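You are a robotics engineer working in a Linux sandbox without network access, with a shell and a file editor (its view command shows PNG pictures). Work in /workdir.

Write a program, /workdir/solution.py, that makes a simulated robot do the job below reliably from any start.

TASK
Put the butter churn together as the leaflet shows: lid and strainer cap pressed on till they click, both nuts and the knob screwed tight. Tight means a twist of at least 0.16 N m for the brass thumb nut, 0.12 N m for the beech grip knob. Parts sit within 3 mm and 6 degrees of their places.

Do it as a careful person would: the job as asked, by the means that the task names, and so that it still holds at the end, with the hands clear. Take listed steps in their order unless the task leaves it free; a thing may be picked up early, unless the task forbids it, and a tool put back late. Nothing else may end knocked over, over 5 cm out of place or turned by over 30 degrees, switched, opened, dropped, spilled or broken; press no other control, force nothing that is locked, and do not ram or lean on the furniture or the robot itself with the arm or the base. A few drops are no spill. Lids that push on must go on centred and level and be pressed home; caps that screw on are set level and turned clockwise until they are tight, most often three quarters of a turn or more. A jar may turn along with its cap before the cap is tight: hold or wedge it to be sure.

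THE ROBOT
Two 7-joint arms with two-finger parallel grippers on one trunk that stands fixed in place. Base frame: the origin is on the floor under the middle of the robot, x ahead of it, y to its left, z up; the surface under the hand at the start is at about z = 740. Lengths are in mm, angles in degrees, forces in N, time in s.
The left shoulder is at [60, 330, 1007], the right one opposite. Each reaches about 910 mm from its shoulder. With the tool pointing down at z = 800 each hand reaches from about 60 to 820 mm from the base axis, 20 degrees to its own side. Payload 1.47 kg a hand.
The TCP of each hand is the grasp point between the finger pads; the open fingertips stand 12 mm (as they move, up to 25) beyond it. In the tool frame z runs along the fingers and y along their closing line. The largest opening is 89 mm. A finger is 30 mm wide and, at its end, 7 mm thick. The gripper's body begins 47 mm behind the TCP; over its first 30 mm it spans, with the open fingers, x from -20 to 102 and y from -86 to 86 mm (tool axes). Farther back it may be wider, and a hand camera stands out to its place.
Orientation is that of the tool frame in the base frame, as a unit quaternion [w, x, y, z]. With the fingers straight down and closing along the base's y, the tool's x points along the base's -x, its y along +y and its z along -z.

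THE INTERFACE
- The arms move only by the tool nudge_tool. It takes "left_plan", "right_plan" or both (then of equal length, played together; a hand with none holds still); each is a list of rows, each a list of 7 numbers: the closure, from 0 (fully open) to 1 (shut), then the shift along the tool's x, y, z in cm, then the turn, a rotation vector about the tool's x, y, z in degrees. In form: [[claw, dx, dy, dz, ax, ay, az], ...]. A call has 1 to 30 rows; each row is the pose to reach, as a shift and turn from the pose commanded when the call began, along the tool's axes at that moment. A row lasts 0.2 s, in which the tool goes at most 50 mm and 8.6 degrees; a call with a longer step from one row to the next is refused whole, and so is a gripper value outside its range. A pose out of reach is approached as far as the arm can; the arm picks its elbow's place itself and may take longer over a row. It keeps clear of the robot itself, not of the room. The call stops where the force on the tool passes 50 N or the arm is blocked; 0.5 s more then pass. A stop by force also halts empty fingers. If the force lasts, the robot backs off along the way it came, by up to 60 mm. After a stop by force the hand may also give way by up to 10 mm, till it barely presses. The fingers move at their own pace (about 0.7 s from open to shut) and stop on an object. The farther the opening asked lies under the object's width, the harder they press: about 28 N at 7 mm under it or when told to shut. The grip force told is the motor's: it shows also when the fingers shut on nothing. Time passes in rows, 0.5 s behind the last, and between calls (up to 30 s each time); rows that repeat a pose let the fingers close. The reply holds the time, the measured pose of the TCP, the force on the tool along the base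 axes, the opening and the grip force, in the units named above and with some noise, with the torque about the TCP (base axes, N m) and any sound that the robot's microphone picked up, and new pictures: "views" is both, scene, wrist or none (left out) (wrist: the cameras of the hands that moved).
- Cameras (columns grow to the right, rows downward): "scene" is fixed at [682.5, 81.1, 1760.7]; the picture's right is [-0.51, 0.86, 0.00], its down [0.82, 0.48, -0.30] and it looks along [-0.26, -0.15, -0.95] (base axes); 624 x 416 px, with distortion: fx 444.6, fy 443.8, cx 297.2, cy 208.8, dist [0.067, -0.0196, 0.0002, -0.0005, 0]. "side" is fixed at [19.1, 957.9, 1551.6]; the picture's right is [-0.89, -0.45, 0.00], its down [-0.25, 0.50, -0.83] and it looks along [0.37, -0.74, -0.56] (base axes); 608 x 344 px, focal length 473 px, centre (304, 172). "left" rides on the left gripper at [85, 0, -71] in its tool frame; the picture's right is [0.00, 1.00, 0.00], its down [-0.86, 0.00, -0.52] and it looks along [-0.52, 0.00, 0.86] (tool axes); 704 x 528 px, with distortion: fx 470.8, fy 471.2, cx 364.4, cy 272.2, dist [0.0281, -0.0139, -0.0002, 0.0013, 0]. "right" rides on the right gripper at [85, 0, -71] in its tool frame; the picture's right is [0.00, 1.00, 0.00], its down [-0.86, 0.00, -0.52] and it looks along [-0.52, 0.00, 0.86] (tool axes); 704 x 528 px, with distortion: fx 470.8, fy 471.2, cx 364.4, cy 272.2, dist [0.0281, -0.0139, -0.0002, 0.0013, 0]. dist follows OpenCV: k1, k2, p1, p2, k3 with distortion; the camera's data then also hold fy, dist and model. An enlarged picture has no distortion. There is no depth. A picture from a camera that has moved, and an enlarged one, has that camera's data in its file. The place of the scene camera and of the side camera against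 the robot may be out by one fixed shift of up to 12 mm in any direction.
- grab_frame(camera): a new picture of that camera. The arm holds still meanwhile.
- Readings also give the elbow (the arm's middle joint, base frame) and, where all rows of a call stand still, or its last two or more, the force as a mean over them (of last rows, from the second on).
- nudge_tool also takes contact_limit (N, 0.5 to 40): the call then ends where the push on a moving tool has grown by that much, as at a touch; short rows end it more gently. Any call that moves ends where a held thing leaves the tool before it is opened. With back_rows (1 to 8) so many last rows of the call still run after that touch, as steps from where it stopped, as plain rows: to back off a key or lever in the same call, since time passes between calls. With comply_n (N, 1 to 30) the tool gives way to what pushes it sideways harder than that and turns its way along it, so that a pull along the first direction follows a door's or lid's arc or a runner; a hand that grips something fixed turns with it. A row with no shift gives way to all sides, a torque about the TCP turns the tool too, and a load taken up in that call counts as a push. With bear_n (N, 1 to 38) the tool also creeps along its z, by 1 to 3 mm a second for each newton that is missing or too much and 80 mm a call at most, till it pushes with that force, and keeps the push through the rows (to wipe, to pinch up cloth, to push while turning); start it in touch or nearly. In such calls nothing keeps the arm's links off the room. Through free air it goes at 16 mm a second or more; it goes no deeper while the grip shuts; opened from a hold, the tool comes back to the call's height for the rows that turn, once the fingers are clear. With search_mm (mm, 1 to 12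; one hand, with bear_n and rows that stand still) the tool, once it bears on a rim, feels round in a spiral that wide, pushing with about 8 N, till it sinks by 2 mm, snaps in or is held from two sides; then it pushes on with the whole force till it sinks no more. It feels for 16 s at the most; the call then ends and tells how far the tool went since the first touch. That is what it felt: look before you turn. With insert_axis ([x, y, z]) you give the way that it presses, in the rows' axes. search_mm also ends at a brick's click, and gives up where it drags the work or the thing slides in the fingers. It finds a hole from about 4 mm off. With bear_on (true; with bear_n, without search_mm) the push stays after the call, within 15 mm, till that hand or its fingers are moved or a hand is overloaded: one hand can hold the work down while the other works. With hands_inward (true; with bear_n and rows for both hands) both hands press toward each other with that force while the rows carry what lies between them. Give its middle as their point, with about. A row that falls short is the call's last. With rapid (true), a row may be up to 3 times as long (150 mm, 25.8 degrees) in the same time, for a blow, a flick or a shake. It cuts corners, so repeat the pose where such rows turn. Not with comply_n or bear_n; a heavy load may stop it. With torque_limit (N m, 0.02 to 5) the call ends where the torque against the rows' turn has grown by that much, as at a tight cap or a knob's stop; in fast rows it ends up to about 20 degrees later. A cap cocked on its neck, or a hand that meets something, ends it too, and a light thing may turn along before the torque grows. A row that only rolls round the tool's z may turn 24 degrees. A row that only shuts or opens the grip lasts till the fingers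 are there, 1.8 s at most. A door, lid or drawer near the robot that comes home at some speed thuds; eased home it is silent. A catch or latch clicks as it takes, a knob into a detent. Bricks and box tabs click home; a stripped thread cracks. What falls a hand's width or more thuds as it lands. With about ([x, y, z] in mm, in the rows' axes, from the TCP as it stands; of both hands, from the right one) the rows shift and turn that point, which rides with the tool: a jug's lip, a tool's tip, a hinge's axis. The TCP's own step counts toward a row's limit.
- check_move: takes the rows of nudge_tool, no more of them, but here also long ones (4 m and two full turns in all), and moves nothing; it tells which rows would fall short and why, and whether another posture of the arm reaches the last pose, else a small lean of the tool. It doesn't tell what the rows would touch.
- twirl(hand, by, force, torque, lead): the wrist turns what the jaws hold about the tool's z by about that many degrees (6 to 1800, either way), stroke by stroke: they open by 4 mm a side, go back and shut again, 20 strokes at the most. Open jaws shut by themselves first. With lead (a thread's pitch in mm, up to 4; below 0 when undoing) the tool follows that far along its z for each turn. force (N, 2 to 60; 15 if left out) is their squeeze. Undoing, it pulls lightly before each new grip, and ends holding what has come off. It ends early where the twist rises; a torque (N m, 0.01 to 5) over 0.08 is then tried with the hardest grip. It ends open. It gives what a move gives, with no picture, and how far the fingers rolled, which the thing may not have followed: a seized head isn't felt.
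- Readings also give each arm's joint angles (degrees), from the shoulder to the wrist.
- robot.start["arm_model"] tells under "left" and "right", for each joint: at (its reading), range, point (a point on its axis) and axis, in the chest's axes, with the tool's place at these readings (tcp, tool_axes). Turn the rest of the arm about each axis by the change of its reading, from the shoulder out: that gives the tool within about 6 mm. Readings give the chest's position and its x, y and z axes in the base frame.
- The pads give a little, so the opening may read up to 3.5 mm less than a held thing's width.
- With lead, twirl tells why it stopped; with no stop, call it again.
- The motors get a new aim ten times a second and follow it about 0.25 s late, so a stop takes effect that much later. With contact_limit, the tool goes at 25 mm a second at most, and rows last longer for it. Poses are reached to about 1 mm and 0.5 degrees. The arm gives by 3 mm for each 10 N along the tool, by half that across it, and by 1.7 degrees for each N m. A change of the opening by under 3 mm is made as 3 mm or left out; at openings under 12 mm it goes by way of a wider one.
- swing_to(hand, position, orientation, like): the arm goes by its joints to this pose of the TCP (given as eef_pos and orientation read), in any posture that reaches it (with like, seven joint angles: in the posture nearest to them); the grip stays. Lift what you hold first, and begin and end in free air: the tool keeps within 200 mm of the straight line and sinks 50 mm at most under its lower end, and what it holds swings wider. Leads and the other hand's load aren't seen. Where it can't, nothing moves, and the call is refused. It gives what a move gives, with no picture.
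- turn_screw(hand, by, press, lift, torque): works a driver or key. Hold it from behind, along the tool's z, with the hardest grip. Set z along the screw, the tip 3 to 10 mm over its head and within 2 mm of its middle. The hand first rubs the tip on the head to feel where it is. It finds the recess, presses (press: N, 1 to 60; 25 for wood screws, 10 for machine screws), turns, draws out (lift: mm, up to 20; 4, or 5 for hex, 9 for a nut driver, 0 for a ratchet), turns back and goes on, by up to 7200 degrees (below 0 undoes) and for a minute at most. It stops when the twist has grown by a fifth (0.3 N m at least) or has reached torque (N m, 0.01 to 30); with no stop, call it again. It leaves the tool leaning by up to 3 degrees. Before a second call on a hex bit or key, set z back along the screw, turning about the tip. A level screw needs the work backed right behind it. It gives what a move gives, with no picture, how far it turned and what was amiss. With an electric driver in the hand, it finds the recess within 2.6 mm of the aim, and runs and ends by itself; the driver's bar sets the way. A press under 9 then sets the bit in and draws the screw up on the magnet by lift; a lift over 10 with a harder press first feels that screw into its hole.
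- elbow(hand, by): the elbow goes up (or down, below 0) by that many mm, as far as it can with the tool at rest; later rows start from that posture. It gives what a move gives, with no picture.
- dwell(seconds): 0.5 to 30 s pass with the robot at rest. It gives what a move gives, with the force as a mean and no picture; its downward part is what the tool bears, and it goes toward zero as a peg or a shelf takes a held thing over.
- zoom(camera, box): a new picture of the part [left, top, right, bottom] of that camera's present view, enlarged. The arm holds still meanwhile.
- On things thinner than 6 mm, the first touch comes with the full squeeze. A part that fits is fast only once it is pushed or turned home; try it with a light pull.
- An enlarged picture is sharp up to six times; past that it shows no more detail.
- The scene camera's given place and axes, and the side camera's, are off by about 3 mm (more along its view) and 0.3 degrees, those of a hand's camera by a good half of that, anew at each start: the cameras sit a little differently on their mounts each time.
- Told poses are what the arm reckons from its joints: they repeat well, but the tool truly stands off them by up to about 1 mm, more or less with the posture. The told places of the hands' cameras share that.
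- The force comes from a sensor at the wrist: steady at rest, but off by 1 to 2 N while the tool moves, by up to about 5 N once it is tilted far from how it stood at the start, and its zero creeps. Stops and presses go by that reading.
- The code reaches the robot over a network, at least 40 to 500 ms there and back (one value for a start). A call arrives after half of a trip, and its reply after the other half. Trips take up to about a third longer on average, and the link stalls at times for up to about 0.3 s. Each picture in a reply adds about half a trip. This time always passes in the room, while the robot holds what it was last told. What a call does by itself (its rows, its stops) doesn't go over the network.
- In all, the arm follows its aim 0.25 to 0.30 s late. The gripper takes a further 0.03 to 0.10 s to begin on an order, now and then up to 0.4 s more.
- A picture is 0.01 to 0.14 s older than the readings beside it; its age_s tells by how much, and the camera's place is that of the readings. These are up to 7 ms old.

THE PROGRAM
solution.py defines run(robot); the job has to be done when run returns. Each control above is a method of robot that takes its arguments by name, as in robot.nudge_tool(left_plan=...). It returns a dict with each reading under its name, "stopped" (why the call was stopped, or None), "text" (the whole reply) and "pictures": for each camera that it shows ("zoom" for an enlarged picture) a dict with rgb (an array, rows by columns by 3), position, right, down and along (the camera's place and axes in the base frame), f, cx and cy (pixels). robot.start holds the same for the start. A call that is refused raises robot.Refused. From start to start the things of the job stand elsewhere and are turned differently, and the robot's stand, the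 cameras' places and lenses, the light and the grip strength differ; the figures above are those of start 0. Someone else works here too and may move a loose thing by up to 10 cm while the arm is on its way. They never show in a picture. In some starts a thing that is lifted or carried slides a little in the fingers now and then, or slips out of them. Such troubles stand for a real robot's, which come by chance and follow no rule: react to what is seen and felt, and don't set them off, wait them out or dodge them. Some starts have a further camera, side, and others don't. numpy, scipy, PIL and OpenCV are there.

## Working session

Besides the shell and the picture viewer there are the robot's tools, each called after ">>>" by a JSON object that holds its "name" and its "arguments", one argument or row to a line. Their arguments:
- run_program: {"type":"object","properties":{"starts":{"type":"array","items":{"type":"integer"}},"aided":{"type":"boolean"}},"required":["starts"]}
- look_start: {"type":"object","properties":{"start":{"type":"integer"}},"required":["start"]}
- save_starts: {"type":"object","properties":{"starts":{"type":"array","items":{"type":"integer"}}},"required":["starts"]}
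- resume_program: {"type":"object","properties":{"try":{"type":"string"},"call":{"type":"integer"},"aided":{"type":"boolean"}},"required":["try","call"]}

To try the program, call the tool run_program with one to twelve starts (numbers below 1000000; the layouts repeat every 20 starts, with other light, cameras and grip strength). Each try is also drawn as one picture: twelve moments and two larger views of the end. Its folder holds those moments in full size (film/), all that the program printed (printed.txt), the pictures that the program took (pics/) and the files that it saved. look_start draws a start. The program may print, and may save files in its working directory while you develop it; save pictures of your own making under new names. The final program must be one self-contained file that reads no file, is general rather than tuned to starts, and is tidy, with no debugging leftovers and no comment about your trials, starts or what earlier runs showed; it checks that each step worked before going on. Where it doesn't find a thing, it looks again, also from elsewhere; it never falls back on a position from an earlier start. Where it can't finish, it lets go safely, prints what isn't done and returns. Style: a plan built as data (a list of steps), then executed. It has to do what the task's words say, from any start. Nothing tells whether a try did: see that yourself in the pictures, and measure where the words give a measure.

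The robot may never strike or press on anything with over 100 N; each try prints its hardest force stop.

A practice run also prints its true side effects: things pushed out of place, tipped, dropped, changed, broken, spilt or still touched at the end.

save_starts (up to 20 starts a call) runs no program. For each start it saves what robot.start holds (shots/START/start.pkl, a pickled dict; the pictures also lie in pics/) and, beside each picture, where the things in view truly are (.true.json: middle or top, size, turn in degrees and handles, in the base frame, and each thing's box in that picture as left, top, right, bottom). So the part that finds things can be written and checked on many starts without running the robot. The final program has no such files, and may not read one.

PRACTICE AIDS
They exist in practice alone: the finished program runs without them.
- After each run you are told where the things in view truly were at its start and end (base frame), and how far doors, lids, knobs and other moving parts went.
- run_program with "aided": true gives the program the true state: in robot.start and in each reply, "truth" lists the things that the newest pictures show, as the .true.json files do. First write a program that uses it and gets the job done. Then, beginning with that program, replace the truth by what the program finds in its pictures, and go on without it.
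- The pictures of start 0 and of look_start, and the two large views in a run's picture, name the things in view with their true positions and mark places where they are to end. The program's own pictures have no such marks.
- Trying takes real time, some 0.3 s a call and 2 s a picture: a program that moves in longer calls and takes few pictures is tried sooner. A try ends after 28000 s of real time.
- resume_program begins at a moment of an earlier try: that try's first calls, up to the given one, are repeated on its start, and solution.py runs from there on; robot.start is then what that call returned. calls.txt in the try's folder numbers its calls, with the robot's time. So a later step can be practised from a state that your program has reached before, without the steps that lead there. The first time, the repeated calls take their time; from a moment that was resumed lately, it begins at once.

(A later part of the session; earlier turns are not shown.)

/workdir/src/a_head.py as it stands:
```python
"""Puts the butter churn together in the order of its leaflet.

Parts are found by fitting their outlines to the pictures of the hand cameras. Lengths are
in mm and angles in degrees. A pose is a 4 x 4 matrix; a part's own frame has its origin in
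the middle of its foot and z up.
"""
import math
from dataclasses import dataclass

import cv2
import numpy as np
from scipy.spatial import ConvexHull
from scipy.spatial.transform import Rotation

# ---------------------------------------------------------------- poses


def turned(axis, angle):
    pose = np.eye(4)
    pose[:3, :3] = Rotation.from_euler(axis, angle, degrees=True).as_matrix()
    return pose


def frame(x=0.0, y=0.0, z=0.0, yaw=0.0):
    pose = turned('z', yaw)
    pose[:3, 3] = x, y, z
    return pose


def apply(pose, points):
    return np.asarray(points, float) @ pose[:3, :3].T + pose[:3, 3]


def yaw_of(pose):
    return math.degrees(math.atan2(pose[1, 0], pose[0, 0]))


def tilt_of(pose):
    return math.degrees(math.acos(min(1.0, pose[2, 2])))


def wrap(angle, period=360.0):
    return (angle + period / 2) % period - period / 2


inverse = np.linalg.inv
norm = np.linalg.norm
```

```bash
cd /workdir; cat src/e_hand.py src/f_parts.py
```

```text
# ---------------------------------------------------------------- hands

DOWN = np.diag([-1.0, 1, -1, 1])
FULL_OPENING = 89.0
TABLE = 740.0
TRAVEL = 1085.0  # at this height of the TCP the hand and its load pass over everything
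ROLL_LIMIT = 150.0
AXES = 'right', 'down', 'along'
ARM_LENGTH, WRIST_BACK, WRIST_ASIDE = 638.0, 247.0, 76.0


class Trouble(Exception):
    """Something did not go as it should."""


def tool_pose(stance):
    """A stance is x, y, z of the TCP, the hand's yaw, and its lean about the closing line."""
    return frame(*stance[:4]) @ turned('y', stance[4]) @ DOWN


def stance_of(pose, near_yaw):
    yaw = near_yaw + wrap(math.degrees(math.atan2(-pose[0, 1], pose[1, 1])) - near_yaw)
    rest = frame(yaw=-yaw) @ pose @ DOWN
    return np.array([*pose[:3, 3], yaw, math.degrees(math.atan2(rest[0, 2], rest[2, 2]))])


def raised(stance, by):
    return stance + (0, 0, by, 0, 0)


def withdrawn(stance, by):
    return stance_of(tool_pose(stance) @ frame(z=-by), stance[3])


class Hand:
    def __init__(self, robot, side, readings):
        self.robot, self.side, self.readings = robot, side, readings
        self.outward = 1 if side == 'left' else -1
        self.easy_yaw = 160.0 * self.outward
        self.closure = 1 - self.opening / FULL_OPENING
        self.drift, self.camera_fix = np.eye(4), np.eye(4)
        self.yaw_offset = yaw_of(self.pose @ DOWN) + self.roll
        self.mount = self.lens = self.lens_pose = None
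        self.load = self.grip = None
        self.clicks = 0

    # What the hand reads

    def reading(self, name):
        return np.array(self.readings[f'{self.side}_{name}'], float)

    @property
    def opening(self):
        return float(self.reading('gripper_width'))

    @property
    def roll(self):
        """The wrist's angle; it grows as the hand turns clockwise, seen from behind."""
        return -self.outward * self.reading('joint angles')[6]

    @property
    def elbow_out(self):
        return abs(self.reading('joint angles')[2]) > 40

    @property
    def read_pose(self):
        pose = frame(*self.reading('eef_pos'))
        pose[:3, :3] = Rotation.from_quat(np.roll(self.reading('orientation'), -1)).as_matrix()
        return pose

    @property
    def pose(self):
        """The tool's pose as read, less the drift of that reading against the camera's place."""
        pose = self.read_pose
        pose[:3, :3] = self.drift[:3, :3] @ pose[:3, :3]
        pose[:3, 3] += self.drift[:3, 3]
        return pose

    @property
    def stance(self):
        return stance_of(self.pose, self.yaw_offset - self.roll)

    def reaches(self, stance):
        pose = tool_pose(stance)
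        way = apply(pose, (0, 0, -WRIST_BACK)) - (60, 330 * self.outward, 1007)
        along, across = way @ pose[:3, 2], norm(np.cross(way, pose[:3, 2]))
        return math.hypot(along, across - WRIST_ASIDE) < ARM_LENGTH and abs(stance[3] - self.easy_yaw) < 165

    def over(self, stance):
        """The stance at the height for travel, or as near to that as the arm reaches."""
        higher = (raised(stance, by) for by in np.arange(TRAVEL - stance[2], 0, -5))
        return next(filter(self.reaches, higher), stance)

    # Moves

    def call(self, control, **arguments):
        try:
            reply = getattr(self.robot, control)(**arguments)
        except self.robot.Refused as refusal:
            raise Trouble(f'{control} was refused: {refusal}') from None
        self.readings.update(reply)
        self.clicks += any(line.startswith('heard') and ('snap' in line or 'click' in line)
                           for line in reply['text'].splitlines())
        return reply

    def play(self, rows, **options):
        """Plays rows of shifts (mm) and turns. Gives why they were stopped, if they were."""
        plan = [[self.closure, *(float(v) / 10 for v in row[:3]), *map(float, row[3:])] for row in rows]
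        stopped = self.call('nudge_tool', **{f'{self.side}_plan': plan}, **options)['stopped']
        if stopped and 'held thing' in stopped:
            if self.load:
                raise Trouble(f'the {self.load.name} slipped out of the fingers')
            return None
        return stopped

    def go(self, goal, pace=40.0, **options):
        """Goes straight to the stance, by pace mm a row. Gives why it was stopped, if it was."""
        way = goal - self.stance
        count = max(1, math.ceil(max(norm(way[:3]) / pace, norm(way[3:]) / 7.8)))
        path = np.linspace(goal - way, goal, count + 1)[1:]
        for leg in np.array_split(path, math.ceil(max(count / 28, norm(way[3:]) / 160))):
            steps = inverse(self.pose) @ np.array([tool_pose(stance) for stance in (*leg, leg[-1], leg[-1])])
            turns = Rotation.from_matrix(steps[:, :3, :3]).as_rotvec(degrees=True)
            stopped = self.play(np.hstack([steps[:, :3, 3], turns]), **options)
            if stopped:
                return stopped
            if np.abs(self.stance - leg[-1]).max() > 8:
                nearer = norm(goal - self.stance) < norm(way) - 5
                return self.go(goal, pace, **options) if nearer else 'the pose is out of reach'
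        return None

    def move(self, goal, pace=40.0):
        stopped = self.go(goal, pace)
        if stopped:
            raise Trouble(f'the {self.side} hand was stopped: {stopped}')

    def touches(self, goal, pace=5.0):
        """Goes to the stance gently, and tells whether it met something on the way."""
        stopped = self.go(goal, pace, contact_limit=4)
        if stopped and 'reach' in stopped:
            raise Trouble(f'the {self.side} hand was stopped: {stopped}')
        return bool(stopped)

    def approach(self, goal):
        if self.touches(goal):
            raise Trouble(f'something is in the way of the {self.side} hand')

    def back_off(self, distance):
        """Draws the hand back along its fingers; the arm may still be pressing at first."""
        goal = withdrawn(self.stance, distance)
        self.play([[0, 0, -4 * row, 0, 0, 0] for row in (1, 2, 3, 3)])
        self.move(goal, pace=12)

    def rise(self):
        top = self.over(self.stance)
        if top[2] - self.stance[2] > 60:
            self.move(raised(self.stance, 30), pace=10)
        if top[2] - self.stance[2] > 5:
            self.move(top)

    def travel(self, goal):
        """Goes to a stance in free air, over the top of everything."""
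        if norm((goal - self.stance)[[0, 1, 3, 4]]) > 25:
            self.rise()
            if self.go(self.over(goal)):
                self.swing(self.over(goal))
        self.move(goal)

    def swing(self, goal):
        """Goes to the stance by the arm's joints, ending with the elbow up and in."""
        orientation = np.roll(Rotation.from_matrix(tool_pose(goal)[:3, :3]).as_quat(), 1)
        like = [40, -20, -10, 115, 0, 85, self.outward * (goal[3] - self.yaw_offset)]
        self.call('swing_to', hand=self.side, position=goal[:3].tolist(), orientation=orientation.tolist(), like=like)

    def park(self):
        home = np.array([390, 340 * self.outward, TRAVEL, self.easy_yaw, 0])
        self.travel(home)
        if self.elbow_out:
            self.swing(home)

    def set_opening(self, opening):
        self.closure = float(np.clip(1 - opening / FULL_OPENING, 0, 1))
        self.play([[0] * 6] * 2)

    def release(self):
        """Lets go, and draws the fingers back till they are well clear of the load."""
        depth = tip_reach(self.opening) - apply(self.grip, self.load.shape.corners)[:, 2].min()
        self.load = self.grip = None
        self.set_opening(self.opening + 9)
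        self.back_off(depth + 30)

    def twist(self, angle, pace, **options):
        count = math.ceil(abs(angle) / pace)
        return self.play([[0] * 5 + [angle * (row + 1) / count] for row in range(count)], **options)

    # Pictures

    def view(self, picture):
        camera = frame(*picture['position'])
        camera[:3, :3] = Rotation.from_matrix(np.transpose([picture[axis] for axis in AXES])).as_matrix()
        if self.mount is None:
            self.mount = inverse(self.pose) @ camera
        tool, read = camera @ inverse(self.mount), self.read_pose
        self.drift = tool @ inverse(read)
        self.drift[:3, 3] = tool[:3, 3] - read[:3, 3]
        camera = tool @ self.camera_fix @ self.mount
        return View({**picture, **dict(zip(AXES, camera[:3, :3].T)), 'position': camera[:3, 3]})

    def overview(self):
        view = self.view(self.call('grab_frame', camera=self.side)['pictures'][self.side])
        self.lens, self.lens_pose = view, self.pose
        return view

    def close_up(self, shape, pose, margin):
        """An enlarged picture of the shape at this pose, and of margin mm around it."""
        corners = apply(self.lens_pose @ inverse(self.pose) @ pose, shape.corners)
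        pixels, size = self.lens.project(corners), self.lens.size
        margin *= abs(self.lens.scale(corners.mean(axis=0)))
        low, high = np.clip([pixels.min(axis=0) - margin, pixels.max(axis=0) + margin], 0, size)
        half = size / 2 * max(*(high - low) / size, 1 / 6)
        middle = np.clip((low + high) / 2, half, size - half)
        box = np.round([*(middle - half), *(middle + half)]).astype(int).tolist()
        return self.view(self.call('zoom', camera=self.side, box=box)['pictures']['zoom'])

    def in_the_way(self):
        """The fingers and what they hold, as they stand in the camera's view."""
        load = [(self.load.shape, self.pose @ self.grip)] if self.load else []
        return [(finger_shape(self.opening), self.pose), *load]

    def calibrate(self):
        """Finds how the camera truly sits on the hand, from where it sees the open fingers."""
        view, fingers = self.overview(), finger_shape(self.opening)
        guesses = search(fingers, view, [self.pose], grid(7, 7, 8, step=0.8), 0.8)
        seen = best_fit(fingers, [fit(fingers, guess, [view], (3, 3, 3, 0.2, 0.2, 0.2), reach=1.2)
                                  for guess in guesses])
        if seen is not None:
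            self.camera_fix = inverse(seen) @ self.pose @ self.camera_fix
        return seen is not None

# ---------------------------------------------------------------- the parts


@dataclass(frozen=True)
class Grasp:
    """Where the fingertips end, in the part's frame, and how the hand may stand for it."""
    at: tuple
    width: float
    yaws: tuple = tuple(range(0, 360, 30))
    leans: tuple = (0, 15, -15, 25, -25)
    spare_yaws: tuple = ()  # good only for shifting the part on the table

    @property
    def opening(self):
        return self.width + 15


@dataclass(frozen=True)
class Seat:
    """A part's place in the frame of its base."""
    base: str
    pose: np.ndarray
    entry: float  # from this height above the seat on it may touch
    loose: float  # from this height on it is guided and may be let go
    yaw: float  # how the hand best stands
    peek: tuple = (0, 0, 45)  # the shift of the hand from which its camera sees the base


@dataclass(eq=False)
class Part:
    name: str
    shape: Shape
    side: str
    grasp: Grasp = None
    seat: Seat = None
    stand: tuple = None  # the name of what it comes on, and how high it stands there
    pose: np.ndarray = None
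    mounted: bool = False
    clicks: int = 0  # how many clicks had been heard when it was picked up


def make_parts():
    quarters, halves = (0, 90, 180, 270), (90, 270)
    parts = [
        Part('jar', JAR, 'left'),
        Part('block', BLOCK, 'left'),
        Part('dasher', DASHER, 'left', Grasp((0, 0, 145), 7, quarters, (0,)),
             Seat('jar', frame(0, 0, 8), 20, 3, 180, (0, 0, 135)), ('block', 6)),
        Part('lid', LID, 'left', Grasp((53.1, 0, 52), 26, halves, (0,)),
             Seat('jar', frame(0, 0, 130, -90), 43, 4, 180, (0, 120, 40))),
        Part('knob', KNOB, 'left', Grasp((0, 0, 31), 30),
             Seat('lid', frame(*KNOB_STUD, 16), 13, 9, 270)),
        Part('strainer cap', CAP, 'left', Grasp((0, 0, 6), 23),
             Seat('lid', frame(*STRAINER, 17), 8, 3.5, 270)),
        Part('leaflet', LEAFLET, 'right'),
        Part('crank wheel', WHEEL, 'right', Grasp((28.5, 0, 56), 16, (0,), (0,), (180,)),
             Seat('lid', frame(13, 0, 67) @ turned('y', 90), 12, 6, -90, (55, 0, 50))),
        Part('bearing bar', BAR, 'right', Grasp((0, 0, 4.5), 26, halves),
             Seat('lid', frame(53.1, 0, 72), 20, 3, -180)),
        Part('rest', REST, 'right'),
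        Part('washer', WASHER, 'right', Grasp((0, 0, -2.5), 23, (70, 90, 110, 250, 270, 290)),
             Seat('lid', frame(0, 0, 19.5), 23, 8, -90), ('rest', 14)),
        Part('pinion', PINION, 'right', Grasp((0, 0, 4), 24),
             Seat('lid', frame(0, 0, 22.6), 20, 3, -90)),
        Part('first nut', NUT, 'right', Grasp((0, 0, 4), 23),
             Seat('lid', frame(*STUDS[0], 82), 10, 8.6, -180)),
        Part('second nut', NUT, 'right', Grasp((0, 0, 4), 23),
             Seat('lid', frame(*STUDS[1], 82), 10, 8.6, -180)),
    ]
    return {part.name: part for part in parts}


# Stances of the left hand from which the table is searched; the right hand's are mirrored.
LOOKOUTS = [(390, 190, 1130, 0, 0), (600, 200, 1130, 180, 0), (520, 300, 1130, 90, 0),
            (330, 340, 1130, 30, 0), (420, 20, 1130, 0, 0), (480, 60, 1130, 270, 0)]
ON_TABLE = (3, 3, 0.5, 0, 0, 6)
SURE_ROOM, LEAST_ROOM = 18.0, 5.0


class Bench:
    """Knows where the parts are, and looks for them."""

    def __init__(self, robot):
        readings = dict(robot.start)
        self.hands = {side: Hand(robot, side, readings) for side in ('left', 'right')}
        self.parts = make_parts()

    def other_hand(self, hand):
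        return self.hands['right' if hand.side == 'left' else 'left']

    def others(self, *but):
        held = [hand.load for hand in self.hands.values()]
        return [(part.shape, part.pose) for part in self.parts.values()
                if part.pose is not None and part not in (*but, *held)]

    def seat_pose(self, part):
        pose = self.parts[part.seat.base].pose @ part.seat.pose
        if part.shape is PINION:
            pose = frame(*pose[:3, 3], yaw_of(self.parts['dasher'].pose))
        return pose

    def relocate(self, part, pose):
        """Notes where a part is; what is mounted together has moved together."""
        together = [other for other in self.parts.values() if other.mounted or other.shape is JAR]
        if part in together and part.shape in (JAR, LID) and part.pose is not None:
            change = pose @ inverse(part.pose)
            for other in together:
                other.pose = change @ other.pose
        part.pose = pose

    def sight(self, hand, part, guess, spans=(6, 6, 0), turn=8, slack=ON_TABLE, earlier=()):
        """Looks closely at where the part should be. Gives its pose, or None."""
        self.last_view = hand.close_up(part.shape, guess, max(spans) + 4)
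        return best_fit(part.shape, recognise(part.shape, [self.last_view, *earlier], guess, spans, turn, slack,
                                              self.others(part) + hand.in_the_way()))

    def guesses(self, part, view):
        """Where a missing part may be: on its stand, or where the view shows something like it."""
        height = TABLE + (part.seat.pose[2, 3] if part.mounted else 0)
        stand = self.parts[part.stand[0]] if part.stand else None
        if stand and stand.pose is not None:
            yield stand.pose @ frame(z=part.stand[1])
        period, shape = part.shape.period, NUT if part.shape is PINION else part.shape
        yaws = np.arange(-120, -59, 4) if shape is LEAFLET else np.linspace(0, period, 12, endpoint=False)
        others = [(other, pose) for other, pose in self.others(part) if not other.clear]
        for guess in scan(shape, view, height, yaws if shape.period else [0]):
            middle = apply(guess, [shape.middle])
            if part.mounted or all(other.distance(apply(inverse(pose), middle)) > 4 for other, pose in others):
                yield guess

    def find(self, hand, parts):
        """Searches the table for the parts, from one lookout after the other."""
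        missing = list(parts)
        for part in missing:
            part.pose = None
        for lookout in LOOKOUTS:
            hand.travel(np.array(lookout) * (1, hand.outward, 1, hand.outward, 1))
            view = hand.overview()
            for shape, pose in hand.in_the_way():
                view.blank(shape, pose)
            for part in list(missing):
                turn = 6 if part.shape is LEAFLET else 180
                sightings = (self.sight(hand, part, guess, (10, 10, 0), turn) for guess in self.guesses(part, view))
                part.pose = next((pose for pose in sightings if pose is not None), None)
                if part.pose is not None:
                    missing.remove(part)
                    if part.shape is LEAFLET:
                        view.blank(LEAFLET, part.pose)
            if not missing:
                return
        lost = [part.name for part in missing if part.grasp or part.shape is JAR]
        if lost:
            raise Trouble(f'not found: {", ".join(lost)}')

    def room(self, points, *but):
        """How far these points stay from the things on the table."""
        middle = points.mean(axis=0)
        reach = norm(points - middle, axis=1).max() + SURE_ROOM
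        return min([shape.distance(apply(inverse(pose), points)) for shape, pose in self.others(*but)
                    if norm(pose[:2, 3] - middle[:2]) < reach + norm(shape.corners, axis=1).max()],
                   default=SURE_ROOM)

    def roomiest(self, hand, stances, opening, but, best_yaw):
        """The stance with enough room that is the most upright and the easiest for the wrist."""
        points, rooms = hand_points(opening), []
        stances = [stance for stance in stances if hand.reaches(raised(stance, 100))]
        stances.sort(key=lambda stance: abs(stance[3] - best_yaw) + 30 * abs(stance[4]))
        for stance in stances:
            rooms.append(min(SURE_ROOM, self.room(apply(tool_pose(stance), points), *but)))
            if rooms[-1] == SURE_ROOM:
                break
        if not rooms:
            return None, -math.inf
        first = next(index for index, room in enumerate(rooms) if room > max(rooms) - 3)
        return stances[first], rooms[first]
```

```bash
cd /workdir; cat src/g_job.py src/z_dev.py
```

```text
# ---------------------------------------------------------------- the job


def grasp_stance(hand, part, pose, yaw, lean):
    """The stance for a grasp of the part at this pose; a leaning pad keeps its low corner up."""
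    lift = 14 * abs(math.sin(math.radians(lean))) * (part.grasp.at[2] < 10)
    tips = pose @ frame(*part.grasp.at) @ frame(0, 0, lift, yaw) @ turned('y', lean) @ DOWN
    return stance_of(tips @ frame(z=-tip_reach(part.grasp.width)), hand.easy_yaw)


def carry_stance(hand, pose):
    """The stance that brings the held part to this pose."""
    stance = stance_of(pose @ inverse(hand.grip), hand.easy_yaw)
    stance[:3] += pose[:3, 3] - (tool_pose(stance) @ hand.grip)[:3, 3]
    return stance


class Job(Bench):
    # Picking up

    def choose_grasp(self, hand, part, pose, yaws):
        """Gives the yaw and lean of the roomiest grasp against the part, and its room."""
        but = [part, self.parts[part.stand[0]]] if part.stand else [part]
        ways = [(yaw, lean) for yaw in yaws for lean in part.grasp.leans]
        stances = [grasp_stance(hand, part, pose, *way) for way in ways]
        best, room = self.roomiest(hand, stances, part.grasp.opening, but, hand.easy_yaw)
        return next((way for way, stance in zip(ways, stances) if stance is best), None), room

    def hover(self, hand, part):
        """Goes above the part and sees it there. Gives the grasp, and whether it serves for mounting."""
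        for _ in range(3):
            if part.pose is None:
                print(f'Looking for the {part.name}.')
                self.find(hand, [self.parts[part.stand[0]], part] if part.stand else [part])
            way, room = self.choose_grasp(hand, part, part.pose, part.grasp.yaws)
            serves = room > LEAST_ROOM or not part.grasp.spare_yaws
            if not serves:
                way, room = self.choose_grasp(hand, part, part.pose, part.grasp.spare_yaws)
            if room < 0:
                raise Trouble(f'there is no room to take the {part.name}')
            top = apply(part.pose, part.shape.corners)[:, 2].max()
            stance = grasp_stance(hand, part, part.pose, *way)
            hand.closure = 1 - (part.grasp.opening + 15) / FULL_OPENING
            hand.travel(raised(stance, top + 70 - stance[2]))
            part.pose = self.sight(hand, part, part.pose)
            if part.pose is not None:
                return way, serves
        raise Trouble(f'the {part.name} cannot be made out from above')

    def take(self, hand, part):
        """Picks the part up. Tells whether the grip serves for mounting it."""
        way, serves = self.hover(hand, part)
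        hand.closure = 1 - part.grasp.opening / FULL_OPENING
        stance = grasp_stance(hand, part, part.pose, *way)
        hand.move(raised(stance, hand.stance[2] - stance[2] - 20), pace=10)
        hand.approach(stance)
        seen = self.sight(hand, part, part.pose, (3, 3, 0), 3, (1, 1, 0.7, 0, 0, 2), [self.last_view])
        if seen is None:
            raise Trouble(f'the {part.name} is not between the fingers')
        hand.set_opening(0)
        if abs(hand.opening - part.grasp.width + 0.5) > 2.5:
            raise Trouble(f'the fingers shut to {hand.opening:.0f} mm on the {part.name}')
        hand.load, hand.grip = part, squared(inverse(hand.pose) @ seen, part, way)
        part.mounted, part.clicks = False, hand.clicks
        hand.rise()
        return serves

    def check_grip(self, hand):
        """Looks at the held part, which may have slid between the pads."""
        part = hand.load
        if hand.opening < part.grasp.width - 4:
            raise Trouble(f'the {part.name} slipped out of the fingers')
        view = hand.close_up(part.shape, hand.pose @ hand.grip, 10)
        pose, fingers = hand.pose @ hand.grip, hand.in_the_way()[:1]
        pads = hand.pose @ frame(z=tip_reach(hand.opening) - 8) @ turned('y', -hand.stance[4])
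        spin = 12 if part.shape is PINION else 0
        poses = [moved(pose, pads, (0, 0, 0, 0, tilt, 0)) @ frame(yaw=yaw)
                 for tilt in range(-18, 19, 3) for yaw in range(-spin, spin + 1, 3)]
        guesses = search(part.shape, view, poses, grid(0, 0, 14, step=0.5), 0.7, fingers)
        kept, score = fit(part.shape, pose, [view], (0.3, 0.3, 0.5, 0.3, 0.4, 0.3), fingers, pads, 1)
        slid = [fit(part.shape, guess, [view], (0.4, 0.3, 2, 0.3, 1.5, 0.3 + spin / 6), fingers, pads, 1.5)
                for guess in guesses]
        seen = best_fit(part.shape, [(kept, score + 0.06), *slid])
        if seen is None:
            raise Trouble(f'the {part.name} cannot be made out in the fingers')
        if norm(apply(seen, part.shape.corners) - apply(pose, part.shape.corners), axis=1).max() > 1:
            hand.grip = inverse(hand.pose) @ seen

    def set_down(self, hand):
        """Stands the held part on the table, at the nearest spot where it is easy to take."""
        part = hand.load
        spots = grid(160, 160, 0, step=20) + (*part.pose[:2, 3], TABLE)
        spots = spots[(abs(spots[:, 0] - 510) < 150) & (abs(spots[:, 1] - 200 * hand.outward) < 200)]
        for spot in sorted(spots, key=lambda spot: norm(spot - part.pose[:3, 3])):
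            pose = frame(*spot, yaw_of(part.pose))
            stance = carry_stance(hand, pose)
            points = [apply(pose, part.shape.corners), apply(tool_pose(stance), hand_points(part.grasp.opening))]
            if all(self.room(some) > 15 for some in points):
                way, room = self.choose_grasp(hand, part, pose, part.grasp.yaws)
                if room > 15 and way[1] == 0:
                    break
        else:
            raise Trouble(f'there is no free spot for the {part.name}')
        hand.travel(raised(stance, 30))
        hand.touches(raised(stance, -12), pace=2.5)
        part.pose = pose
        hand.release()

    # Putting on

    def look_at(self, hand, name):
        base = self.parts[name]
        seen = self.sight(hand, base, base.pose, (8, 8, 0), 8, (3, 3, 1, 0, 0, 3))
        if seen is None:
            raise Trouble(f'the {name} is not where it was')
        self.relocate(base, seen)

    def seat_stance(self, hand, part, yaw):
        return carry_stance(hand, self.seat_pose(part) @ frame(yaw=yaw))

    def lower_onto(self, hand, part):
        """Brings the held part down onto its seat. Tells whether it went on."""
        seat = part.seat
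        yaws = np.arange(0, 360, part.shape.period or 15)
        stances = [self.seat_stance(hand, part, yaw) for yaw in yaws]
        best, _ = self.roomiest(hand, [raised(stance, seat.loose) for stance in stances],
                                part.grasp.width + 9, [], seat.yaw)
        yaw = min(zip(yaws, stances), key=lambda pair: abs(pair[1][3] - best[3]))[0]
        hand.travel(raised(self.seat_stance(hand, part, yaw), seat.entry) + (*seat.peek, 0, 0))
        self.check_grip(hand)
        self.look_at(hand, part.seat.base)
        goal = self.seat_stance(hand, part, yaw)
        hand.move(raised(goal, seat.entry + max(seat.peek[2] - 15, 20)), pace=20)
        if not hand.touches(raised(goal, seat.entry + 6)):
            hand.touches(raised(goal, -4), pace=1.5)
        self.check_grip(hand)
        height, aside = self.miss(hand)
        if seat.loose < height < seat.entry + 3 and aside < 2:
            down = hand.pose[:3, :3].T @ (0, 0, -1)
            hand.play([[0] * 6] * 2, bear_n=8, search_mm=3, insert_axis=down.tolist())
            height, aside = self.miss(hand)
        if height < seat.loose and aside < 4:
            return True
        hand.move(raised(hand.stance, max(seat.entry - height, 0) + 25), pace=6)
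        return False

    def miss(self, hand):
        """How far the held part is above its seat, and beside it."""
        offset = (hand.pose @ hand.grip - self.seat_pose(hand.load))[:3, 3]
        return offset[2], norm(offset[:2])

    def inspect(self, hand, part, height):
        """Sees that the part sits on its seat, at most this height above it."""
        self.look_at(hand, part.seat.base)
        seat, guess = self.seat_pose(part), part.pose.copy()
        guess[:3, 3] = seat[:3, 3] + (0, 0, height / 2)
        seen = self.sight(hand, part, guess, (0, 0, height / 2 + 5), 6 * (part.shape is not WHEEL),
                          (0.6, 0.6, 2, 1, 1, 2))
        if seen is None:
            raise Trouble(f'the {part.name} is not seen on its seat')
        part.pose = seen
        offset = seen[:3, 3] - seat[:3, 3]
        if norm(offset[:2]) > 3.5 or offset[2] > height + 2.5 or tilt_of(inverse(seat) @ seen) > 6:
            raise Trouble(f'the {part.name} does not sit right')

    # Steps of the plan

    def survey(self, side):
        hand = self.hands[side]
        hand.set_opening(FULL_OPENING)
        for lookout in LOOKOUTS:
            hand.travel(np.array(lookout) * (1, hand.outward, 1, hand.outward, 1))
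            if hand.calibrate():
                break
        else:
            raise Trouble(f'the {side} camera does not make out its fingers')
        self.find(hand, [part for part in self.parts.values() if part.side == side])

    def put_on(self, name):
        part = self.parts[name]
        hand = self.hands[part.side]
        if hand.load:
            self.set_down(hand)
        if not self.take(hand, part):
            self.set_down(hand)
            self.take(hand, part)
        if not any(self.lower_onto(hand, part) for _ in range(2)):
            raise Trouble(f'the {name} does not go onto its seat')
        part.pose, part.mounted = hand.pose @ hand.grip, True
        hand.release()
        self.inspect(hand, part, part.seat.loose)

    def press_home(self, name, opening, height, yaw):
        """Presses on the part's middle with the fingertips till it clicks."""
        part = self.parts[name]
        hand = self.hands[part.side]
        point = apply(self.seat_pose(part), (0, 0, height + tip_reach(opening)))
        stance = np.array([*point, yaw_of(self.parts['lid'].pose) + yaw, 0])
        hand.closure = 1 - opening / FULL_OPENING
        hand.travel(raised(stance, 60))
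        hand.approach(raised(stance, 12))
        free = hand.reading('ft_force')[2]
        if not hand.touches(raised(stance, -4), pace=1.5):
            raise Trouble(f'the {name} is not under the fingers')
        while hand.clicks == part.clicks and hand.reading('ft_force')[2] - free < 44:
            if hand.play([[0, 0, 1.5, 0, 0, 0]] * 2) or hand.stance[2] < stance[2] - 6:
                break
        hand.back_off(60)
        if hand.clicks == part.clicks:
            raise Trouble(f'the {name} did not click')
        self.inspect(hand, part, 0)

    def hold_churn(self, hand):
        """Grips the lid, so that the churn does not turn along with a screw."""
        at, yaw, lean, opening, width = HOLDS[hand.side]
        lid = self.parts['lid']
        tips = frame(*at, yaw) @ turned('y', lean) @ DOWN
        stance = stance_of(lid.pose @ tips @ frame(z=-tip_reach(width)), hand.easy_yaw)
        hand.closure = 1 - opening / FULL_OPENING
        hand.travel(withdrawn(stance, 80))
        self.look_at(hand, 'lid')
        stance = stance_of(lid.pose @ tips @ frame(z=-tip_reach(width)), hand.easy_yaw)
        hand.move(withdrawn(stance, 60), pace=10)
        hand.approach(stance)
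        hand.set_opening(0)
        if abs(hand.opening - width) > 3:
            raise Trouble(f'the {hand.side} hand has no hold of the lid')
        return opening

    def tighten(self, hand, width, twist):
        """Turns on slowly with the hardest grip. Gives the greatest twist that was felt."""
        hand.set_opening(width + 7)
        hand.twist(-ROLL_LIMIT / 2 - hand.roll, 23)
        hand.play([[0] * 6] * 3)
        free, peak = hand.reading('wrist_torque')[2], 0.0
        hand.set_opening(0)
        for _ in range(35):
            hand.play([[0] * 5 + [4]] * 3)
            peak = max(peak, hand.reading('wrist_torque')[2] - free)
            if peak > twist + 0.06:
                break
        hand.set_opening(width + 7)
        return peak

    def screw_tight(self, name, height, twist):
        """Turns the part down its stud, with the fingertips at this height over its seat."""
        part = self.parts[name]
        hand, width = self.hands[part.side], part.grasp.width - 0.4
        holder = self.other_hand(hand)
        hand.park()
        opening = self.hold_churn(holder)
        stance = np.array([*self.seat_pose(part)[:3, 3], part.seat.yaw, 0])
        hand.closure = 1 - (width + 20) / FULL_OPENING
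        hand.travel(raised(stance, part.shape.corners[:, 2].max() + 70))
        self.inspect(hand, part, part.seat.loose)
        stance[:3] = apply(self.seat_pose(part), (0, 0, height + tip_reach(width)))
        hand.closure = 1 - (width + 7) / FULL_OPENING
        hand.move(raised(stance, 30), pace=10)
        hand.approach(stance)
        peak = 0.0
        for _ in range(14):
            hand.twist(-ROLL_LIMIT - hand.roll, 23)
            hand.set_opening(width - 4)
            if hand.twist(2 * ROLL_LIMIT, 15, torque_limit=0.1):
                peak = self.tighten(hand, width, twist)
                if peak > twist + 0.02:
                    break
            hand.set_opening(width + 7)
        hand.move(raised(hand.stance, 45), pace=10)
        hand.move(raised(stance, 45))
        holder.set_opening(opening)
        holder.back_off(80)
        if peak <= twist + 0.02:
            raise Trouble(f'the {name} did not get tight')
        self.inspect(hand, part, 0)

    def carry_out(self, action, subject, *details):
        """Does one step of the plan, anew after each trouble. Tells whether it is done."""
        hand = self.hands[subject if subject in self.hands else self.parts[subject].side]
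        for attempt in range(5):
            try:
                if attempt:
                    self.come_clear()
                self.other_hand(hand).park()
                if hand.elbow_out and not hand.load:
                    hand.park()
                action(self, subject, *details)
                return True
            except Trouble as trouble:
                print(f'Trouble: {trouble}.')
        return False

    def come_clear(self):
        for hand in self.hands.values():
            if hand.load and hand.opening < hand.load.grasp.width - 4:
                hand.load.pose, hand.load = None, None
            if not hand.load:
                hand.set_opening(hand.opening + 9)
                hand.back_off(40)
            hand.rise()


def squared(grip, part, way):
    """The grip after the fingers have shut: they centre the part and turn its flats to them."""
    if part.shape.period and part.shape is not PINION:
        aim = inverse(frame(*part.grasp.at, way[0]) @ turned('y', way[1]) @ DOWN)
        grip[:3, :3] = aim[:3, :3]
    grip[1, 3] -= apply(grip, part.grasp.at)[1]
    return grip


# How each hand holds the lid: fingertips in the lid's frame, yaw, lean, opening, width.
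HOLDS = {'left': ((-26, 12, 29.6), 0, -45, 20, 6), 'right': ((45, 0, 62), 0, 90, FULL_OPENING, 70.4)}

PLAN = [
    (Job.survey, 'right'),
    (Job.survey, 'left'),
    (Job.put_on, 'dasher'),
    (Job.put_on, 'lid'),
    (Job.press_home, 'lid', 16, 19.5, 360),
    (Job.put_on, 'washer'),
    (Job.put_on, 'pinion'),
    (Job.put_on, 'crank wheel'),
    (Job.put_on, 'bearing bar'),
    (Job.put_on, 'first nut'),
    (Job.screw_tight, 'first nut', 10.3, 0.16),
    (Job.put_on, 'second nut'),
    (Job.screw_tight, 'second nut', 10.3, 0.16),
    (Job.put_on, 'strainer cap'),
    (Job.press_home, 'strainer cap', 0, 16, 385),
    (Job.put_on, 'knob'),
    (Job.screw_tight, 'knob', 41, 0.12),
]


def run(robot):
    job = Job(robot)
    for index, step in enumerate(PLAN):
        if not job.carry_out(*step):
            print('NOT DONE', step[0].__name__, step[1])
            return
    for hand in job.hands.values():
        hand.park()

# ================= practice logging (not part of the final program)
import time as _time
np.set_printoptions(precision=1, suppress=True, linewidth=200)
_N={'glass churn jar':JAR,'beech dasher':DASHER,'brass washer':WASHER,'brass pinion':PINION,'crank wheel':WHEEL,'red bearing bar':BAR,'red churn lid':LID,'brass thumb nut':NUT,'white strainer cap':CAP,'beech grip knob':KNOB,'washer rest':REST,'dasher block':BLOCK,'leaflet':LEAFLET}
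_S={'n':0,'truth':[],'clock':0,'score':0}
_LOG=open('log.txt','w')
def _log(*a): print('%4d %5.0f'%(_S['n'],_S['clock']),*a,file=_LOG,flush=True)
_print=print
def print(*a,**k):
    _print(*a,**k)
    if 'file' not in k: _log('PRINT',*a)
def _show(p): return None if p is None else np.array([*p[:3,3],yaw_of(p),tilt_of(p)])
def _truth(shape,pose):
    c=[t for t in _S['truth'] if _N.get(t['name']) is shape]
    if not c: return ''
    t=min(c,key=lambda t:norm(np.array(t['centre'][:2])-pose[:2,3]))
    off={id(LID):5.5,id(WHEEL):11.5}.get(id(shape),0); a=np.radians(t['yaw'])
    return 'TRUE %s'%np.array([t['centre'][0]-off*np.cos(a),t['centre'][1]-off*np.sin(a),t['foot_top_z'][0],t['yaw'],t['tilt']])
_call=Hand.call
_TQ=[]
def _c(self,control,**a):
    r=_call(self,control,**a); _S['n']+=1; _S['clock']=r.get('clock',_S['clock'])
    _TQ.append(r.get(self.side+'_wrist_torque',[0,0,0])[2])
    t=r.get('truth')
    if t and r.get('pictures'): _S['truth']=t['things'] if isinstance(t,dict) else t
    if r.get(self.side+'_gripper_force',0)>5: _S['F']=r[self.side+'_gripper_force']
    extra=[l[:200] for l in r['text'].split('\n') if l.startswith('heard') or 'reach' in l or 'search' in l or 'felt' in l]
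    if r['stopped'] and 'held thing' in r['stopped'] and self.load: _log('SLIP',self.load.name,self.stance,control)
    if r['stopped'] or extra or control=='swing_to' or 'search_mm' in a: _log('   ',self.side,control,[k for k in a if 'plan' not in k],(r['stopped'] or '')[:60],extra,self.stance,'F',self.reading('ft_force'),'w',self.opening,'J',self.reading('joint angles').round())
    return r
Hand.call=_c
_bf=best_fit
def best_fit(shape,fits):
    _S['score']=max([f[1] for f in fits],default=0); _S['best']=max(fits,key=lambda f:f[1],default=(None,0))[0]; return _bf(shape,fits)
_sight=Bench.sight
def _s(self,hand,part,guess,*a,**k):
    p=_sight(self,hand,part,guess,*a,**k)
    _log('  sight' if p is not None else '  MISS ',part.name,'%.2f'%_S['score'],_show(_S['best']),'guess',_show(guess),_truth(part.shape,guess)); return p
Bench.sight=_s
_cg=Job.check_grip
def _g(self,hand):
    g=hand.grip.copy(); part=hand.load
    try: _cg(self,hand)
    finally:
        b=_S['best']
        if b is not None:
            d=inverse(hand.pose)@b; at=np.array(part.grasp.at)
            _log('  grip',part.name,'%.2f'%_S['score'],'d',apply(d,at)-apply(g,at),Rotation.from_matrix(d[:3,:3]@g[:3,:3].T).as_rotvec(degrees=True),'at',apply(g,at),'SLID' if not np.allclose(g,hand.grip) else '','w',hand.opening,'F',hand.reading('gripper_force'),_show(b),_truth(part.shape,b))
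Job.check_grip=_g
def _wrap(cls,name,after=None):
    f=getattr(cls,name)
    def w(self,*a,**k):
        r=f(self,*a,**k); _log(' ',name,after(self,r,*a)); return r
    setattr(cls,name,w)
_wrap(Hand,'calibrate',lambda s,r:(s.side,r,round(_S['score'],2),s.camera_fix[:3,3]))
_wrap(Job,'choose_grasp',lambda s,r,h,p,*a:(p.name,r[0],round(float(r[1]),1)))
_wrap(Job,'lower_onto',lambda s,r,h,p:(p.name,r,'off',(h.pose@h.grip)[:3,3]-s.seat_pose(p)[:3,3],h.stance,h.reading('ft_force')))
_wrap(Job,'tighten',lambda s,r,h,*a:(round(float(r),2),round(h.roll),'F',_S.get('F'),' '.join('%d'%(100*q) for q in _TQ[-40:])))
_wrap(Job,'hold_churn',lambda s,r,h:(h.opening,h.reading('ft_force'),h.reading('joint angles').round()))
_go=Hand.go
def _gg(self,goal,*a,**k):
    _S['depth']=_S.get('depth',0)+1
    if _S['depth']>1: _log('   SHORT',self.side,'goal',goal,'at',self.stance,'J',self.reading('joint angles').round(),self.readings['text'][:150].replace('\n',' | '))
    try: return _go(self,goal,*a,**k)
    finally: _S['depth']-=1
Hand.go=_gg
import pickle as _pk, glob as _gl
def _save(job,index):
    st={'index':index,'n':_S['n'],'parts':{k:(p.pose,p.mounted,p.clicks) for k,p in job.parts.items()},
        'hands':{k:{a:(getattr(h,a) if a!='load' else h.load and h.load.name) for a in ('closure','drift','camera_fix','yaw_offset','mount','lens_pose','load','grip','clicks')} for k,h in job.hands.items()},
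        'lens':{k:h.lens and (h.lens.eye,h.lens.matrix,h.lens.focal,h.lens.size) for k,h in job.hands.items()},'readings':{k:v for k,v in job.hands['left'].readings.items() if k.startswith(('left_','right_'))}}
    _pk.dump(st,open('state_%04d.pkl'%_S['n'],'wb'))
def _step(f,index):
    def w(self,*a):
        _log('STEP',f.__name__,a); _save(self,index); return f(self,*a)
    w.__name__=f.__name__; return w
PLAN[:]=[(_step(s[0],i),*s[1:]) for i,s in enumerate(PLAN) if not(_FAST and s[0].__name__=='screw_tight') and (not _STATE or i>=_STATE['index'])]
if _STATE:
    _init=Bench.__init__
    def _i(self,robot):
        robot.start={**_STATE['readings'],**robot.start}
        _init(self,robot); _S['n']=_STATE['n']
        for k,(pose,m,*c) in _STATE['parts'].items(): self.parts[k].pose,self.parts[k].mounted,self.parts[k].clicks=pose,m,(c or [0])[0]
        for k,d in _STATE['hands'].items():
            h=self.hands[k]; h.__dict__.update(d); h.load=h.load and self.parts[h.load]
            if _STATE['lens'][k]:
                h.lens=View.__new__(View); h.lens.eye,h.lens.matrix,h.lens.focal,h.lens.size=_STATE['lens'][k]
    Bench.__init__=_i
```

```bash
cd /workdir; cat vt.py; cat lg; cat tr; cat pk.py; ls runs | tail -20; ls runs/035_start108 | head -40
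```

```text
import json,glob,os,sys,time
exec(''.join(open('/workdir/src/'+f).read() for f in ('a_head.py','b_shape.py','c_models.py','d_vision.py')))
SHAPES={k:globals()[k.upper()] for k in 'jar dasher lid washer pinion wheel bar nut cap knob block rest leaflet'.split()}
np.set_printoptions(precision=2,suppress=True,linewidth=170)
from PIL import Image,ImageDraw
def load(path):
    path=path.replace('.png',''); d=json.load(open(path+'.json'))
    d['rgb']=cv2.imread(path+'.png')[:,:,::-1].copy(); return d
NAMES={'glass churn jar':'jar','beech dasher':'dasher','brass washer':'washer','brass pinion':'pinion','crank wheel':'wheel','red bearing bar':'bar','red churn lid':'lid','brass thumb nut':'nut','white strainer cap':'cap','beech grip knob':'knob','washer rest':'rest','dasher block':'block','leaflet':'leaflet'}
def tpose(t):
    k=NAMES[t['name']]; off={'lid':5.5,'wheel':11.5}.get(k,0); a=np.radians(t['yaw'])
    return k,frame(t['centre'][0]-off*np.cos(a),t['centre'][1]-off*np.sin(a),t['foot_top_z'][0],t['yaw'])
def truths(path):
    d=json.load(open(path.replace('.png','')+'.true.json')); d=d['things'] if isinstance(d,dict) else d
    return [tpose(t) for t in d if t['name'] in NAMES]
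def overlay(view,items,crop=True,w=640,h=480,text='',n=260):
    im=np.clip(view.rgb,0,255).astype(np.uint8); allp=[]
    for it in items:
        shape,pose=it[:2]; others=it[2] if len(it)>2 else ()
        _,px,nr=view.edge_points(shape,pose,n,others); allp.append(px)
    P=np.vstack(allp); P=P[view.shows(P)] if view.shows(P).any() else np.array([[0,0],view.size])
    lo,hi=(P.min(0)-10,P.max(0)+10) if crop else (np.zeros(2),view.size)
    s=min(w/(hi-lo)[0],h/(hi-lo)[1]); c=(lo+hi)/2
    M=np.array([[s,0,w/2-s*c[0]],[0,s,h/2-s*c[1]]]); out=cv2.warpAffine(im,M,(w,h),flags=cv2.INTER_CUBIC)
    for px,col in zip(allp,[(0,255,0),(0,255,255),(255,0,255),(255,255,0)]*9):
        for p in px@M[:,:2].T+M[:,2]:
            if abs(p).max()<5000: cv2.circle(out,(int(p[0]*16),int(p[1]*16)),14,col,-1,cv2.LINE_AA,4)
    cv2.putText(out,text,(4,16),0,0.5,(255,255,0),1,cv2.LINE_AA); return out
def sheet(ims,cols=3,out='/tmp/m.png'):
    ims=list(ims); ims+= [np.zeros_like(ims[0])]*(-len(ims)%cols)
    Image.fromarray(np.vstack([np.hstack(ims[i:i+cols]) for i in range(0,len(ims),cols)])).save(out)
def show(p): return np.array([*p[:3,3],yaw_of(p),tilt_of(p)])
import pickle
from pk import pic
def rview(run,n):
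    """calibrated view and tool pose for call n of a run"""
    d=glob.glob('/workdir/runs/%s*'%run)[0]; st=pickle.load(open(sorted(glob.glob(d+'/state_*.pkl'))[-1],'rb'))
    f=pic(run,n); p=load(f); AX=('right','down','along')
    cam=frame(*p['position']); cam[:3,:3]=Rotation.from_matrix(np.transpose([p[a] for a in AX])).as_matrix()
    side=p.get('of') or p.get('camera')
    return p,cam,st
def cview(run,n,side):
    p,cam,st=rview(run,n); h=st['hands'][side]; tool=cam@inverse(h['mount']); c=tool@h['camera_fix']@h['mount']
    return View({**p,**dict(zip(('right','down','along'),c[:3,:3].T)),'position':c[:3,3]}),tool
#!/bin/bash
sed 's/guess \[[^]]*\]//; s/stopped in row [0-9]* ([a-z]* hand): //; s/the force on the tool chan[a-z ]*/touch/; s/array//g; s/  */ /g; s/\[ /[/g; s/nudge_tool //' runs/$1*/log.txt | cut -c1-${2:-210}
#!/bin/bash
# short list of the notable lines of the runs that begin with $1
for d in runs/$1*; do r=$(basename $d); echo == $r; ./lg $r 400 | awk '/STEP survey \(.left/{q=1} /STEP/&&!/survey/{p=1} p' | grep -E "SLID|SLIP|MISS|PRINT|SHORT|thud|search_mm|False${2:+|$2}" | sed 's/F \[.*w / w /; s/ at \[[^]]*\]//; s/ J \[.*//; s/TRUE.*//; s/\[.bear_n., .search_mm., .insert_axis.\]/search/' | cut -c1-${4:-125} | head -${3:-14}; done
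import sys,glob,re
# pk.py RUN call call ... -> picture files of these calls
def pic(run,n):
    d=glob.glob('/workdir/runs/%s*'%run)[0]
    calls=[l.split() for l in open(d+'/calls.txt')]
    k=sum(1 for c in calls if c[0].isdigit() and int(c[0])<=n and c[3] in('zoom','grab_frame'))
    fs=[f for f in sorted(glob.glob(d+'/pics/*.png'),key=lambda f:int(f.split('/')[-1].split('_')[0])) if not f.split('/')[-1].startswith('000')]
    return fs[k-1]
if __name__=='__main__':
    a=sys.argv[1:]; run=None
    for x in a:
        if '_' in x: run=x
        else: print(pic(run,int(x)))
031_start101
031_start102
031_start104
032_start102
033_start0
033_start101
033_start102
033_start104
034_start105
034_start106
034_start107
034_start108
034_start109
034_start110
035_start108
035_start111
035_start112
035_start113
035_start114
035_start115
calls.txt
film
film.png
log.txt
pics
printed.txt
solution.py
state_0008.pkl
state_0026.pkl
state_0040.pkl
state_0064.pkl
state_0090.pkl
state_0111.pkl
state_0134.pkl
state_0159.pkl
state_0184.pkl
state_0214.pkl
state_0240.pkl
state_0338.pkl
state_0365.pkl
state_0459.pkl
state_0484.pkl
state_0499.pkl
state_0525.pkl
state_0604.pkl
state_0627.pkl
state_0650.pkl
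state_0673.pkl
```

```bash
cd /workdir; ./lg runs/035_start113 170 | cut -c1-190 | head -220
```

```text
sed: can't read runs/runs/035_start113*/log.txt: No such file or directory
```

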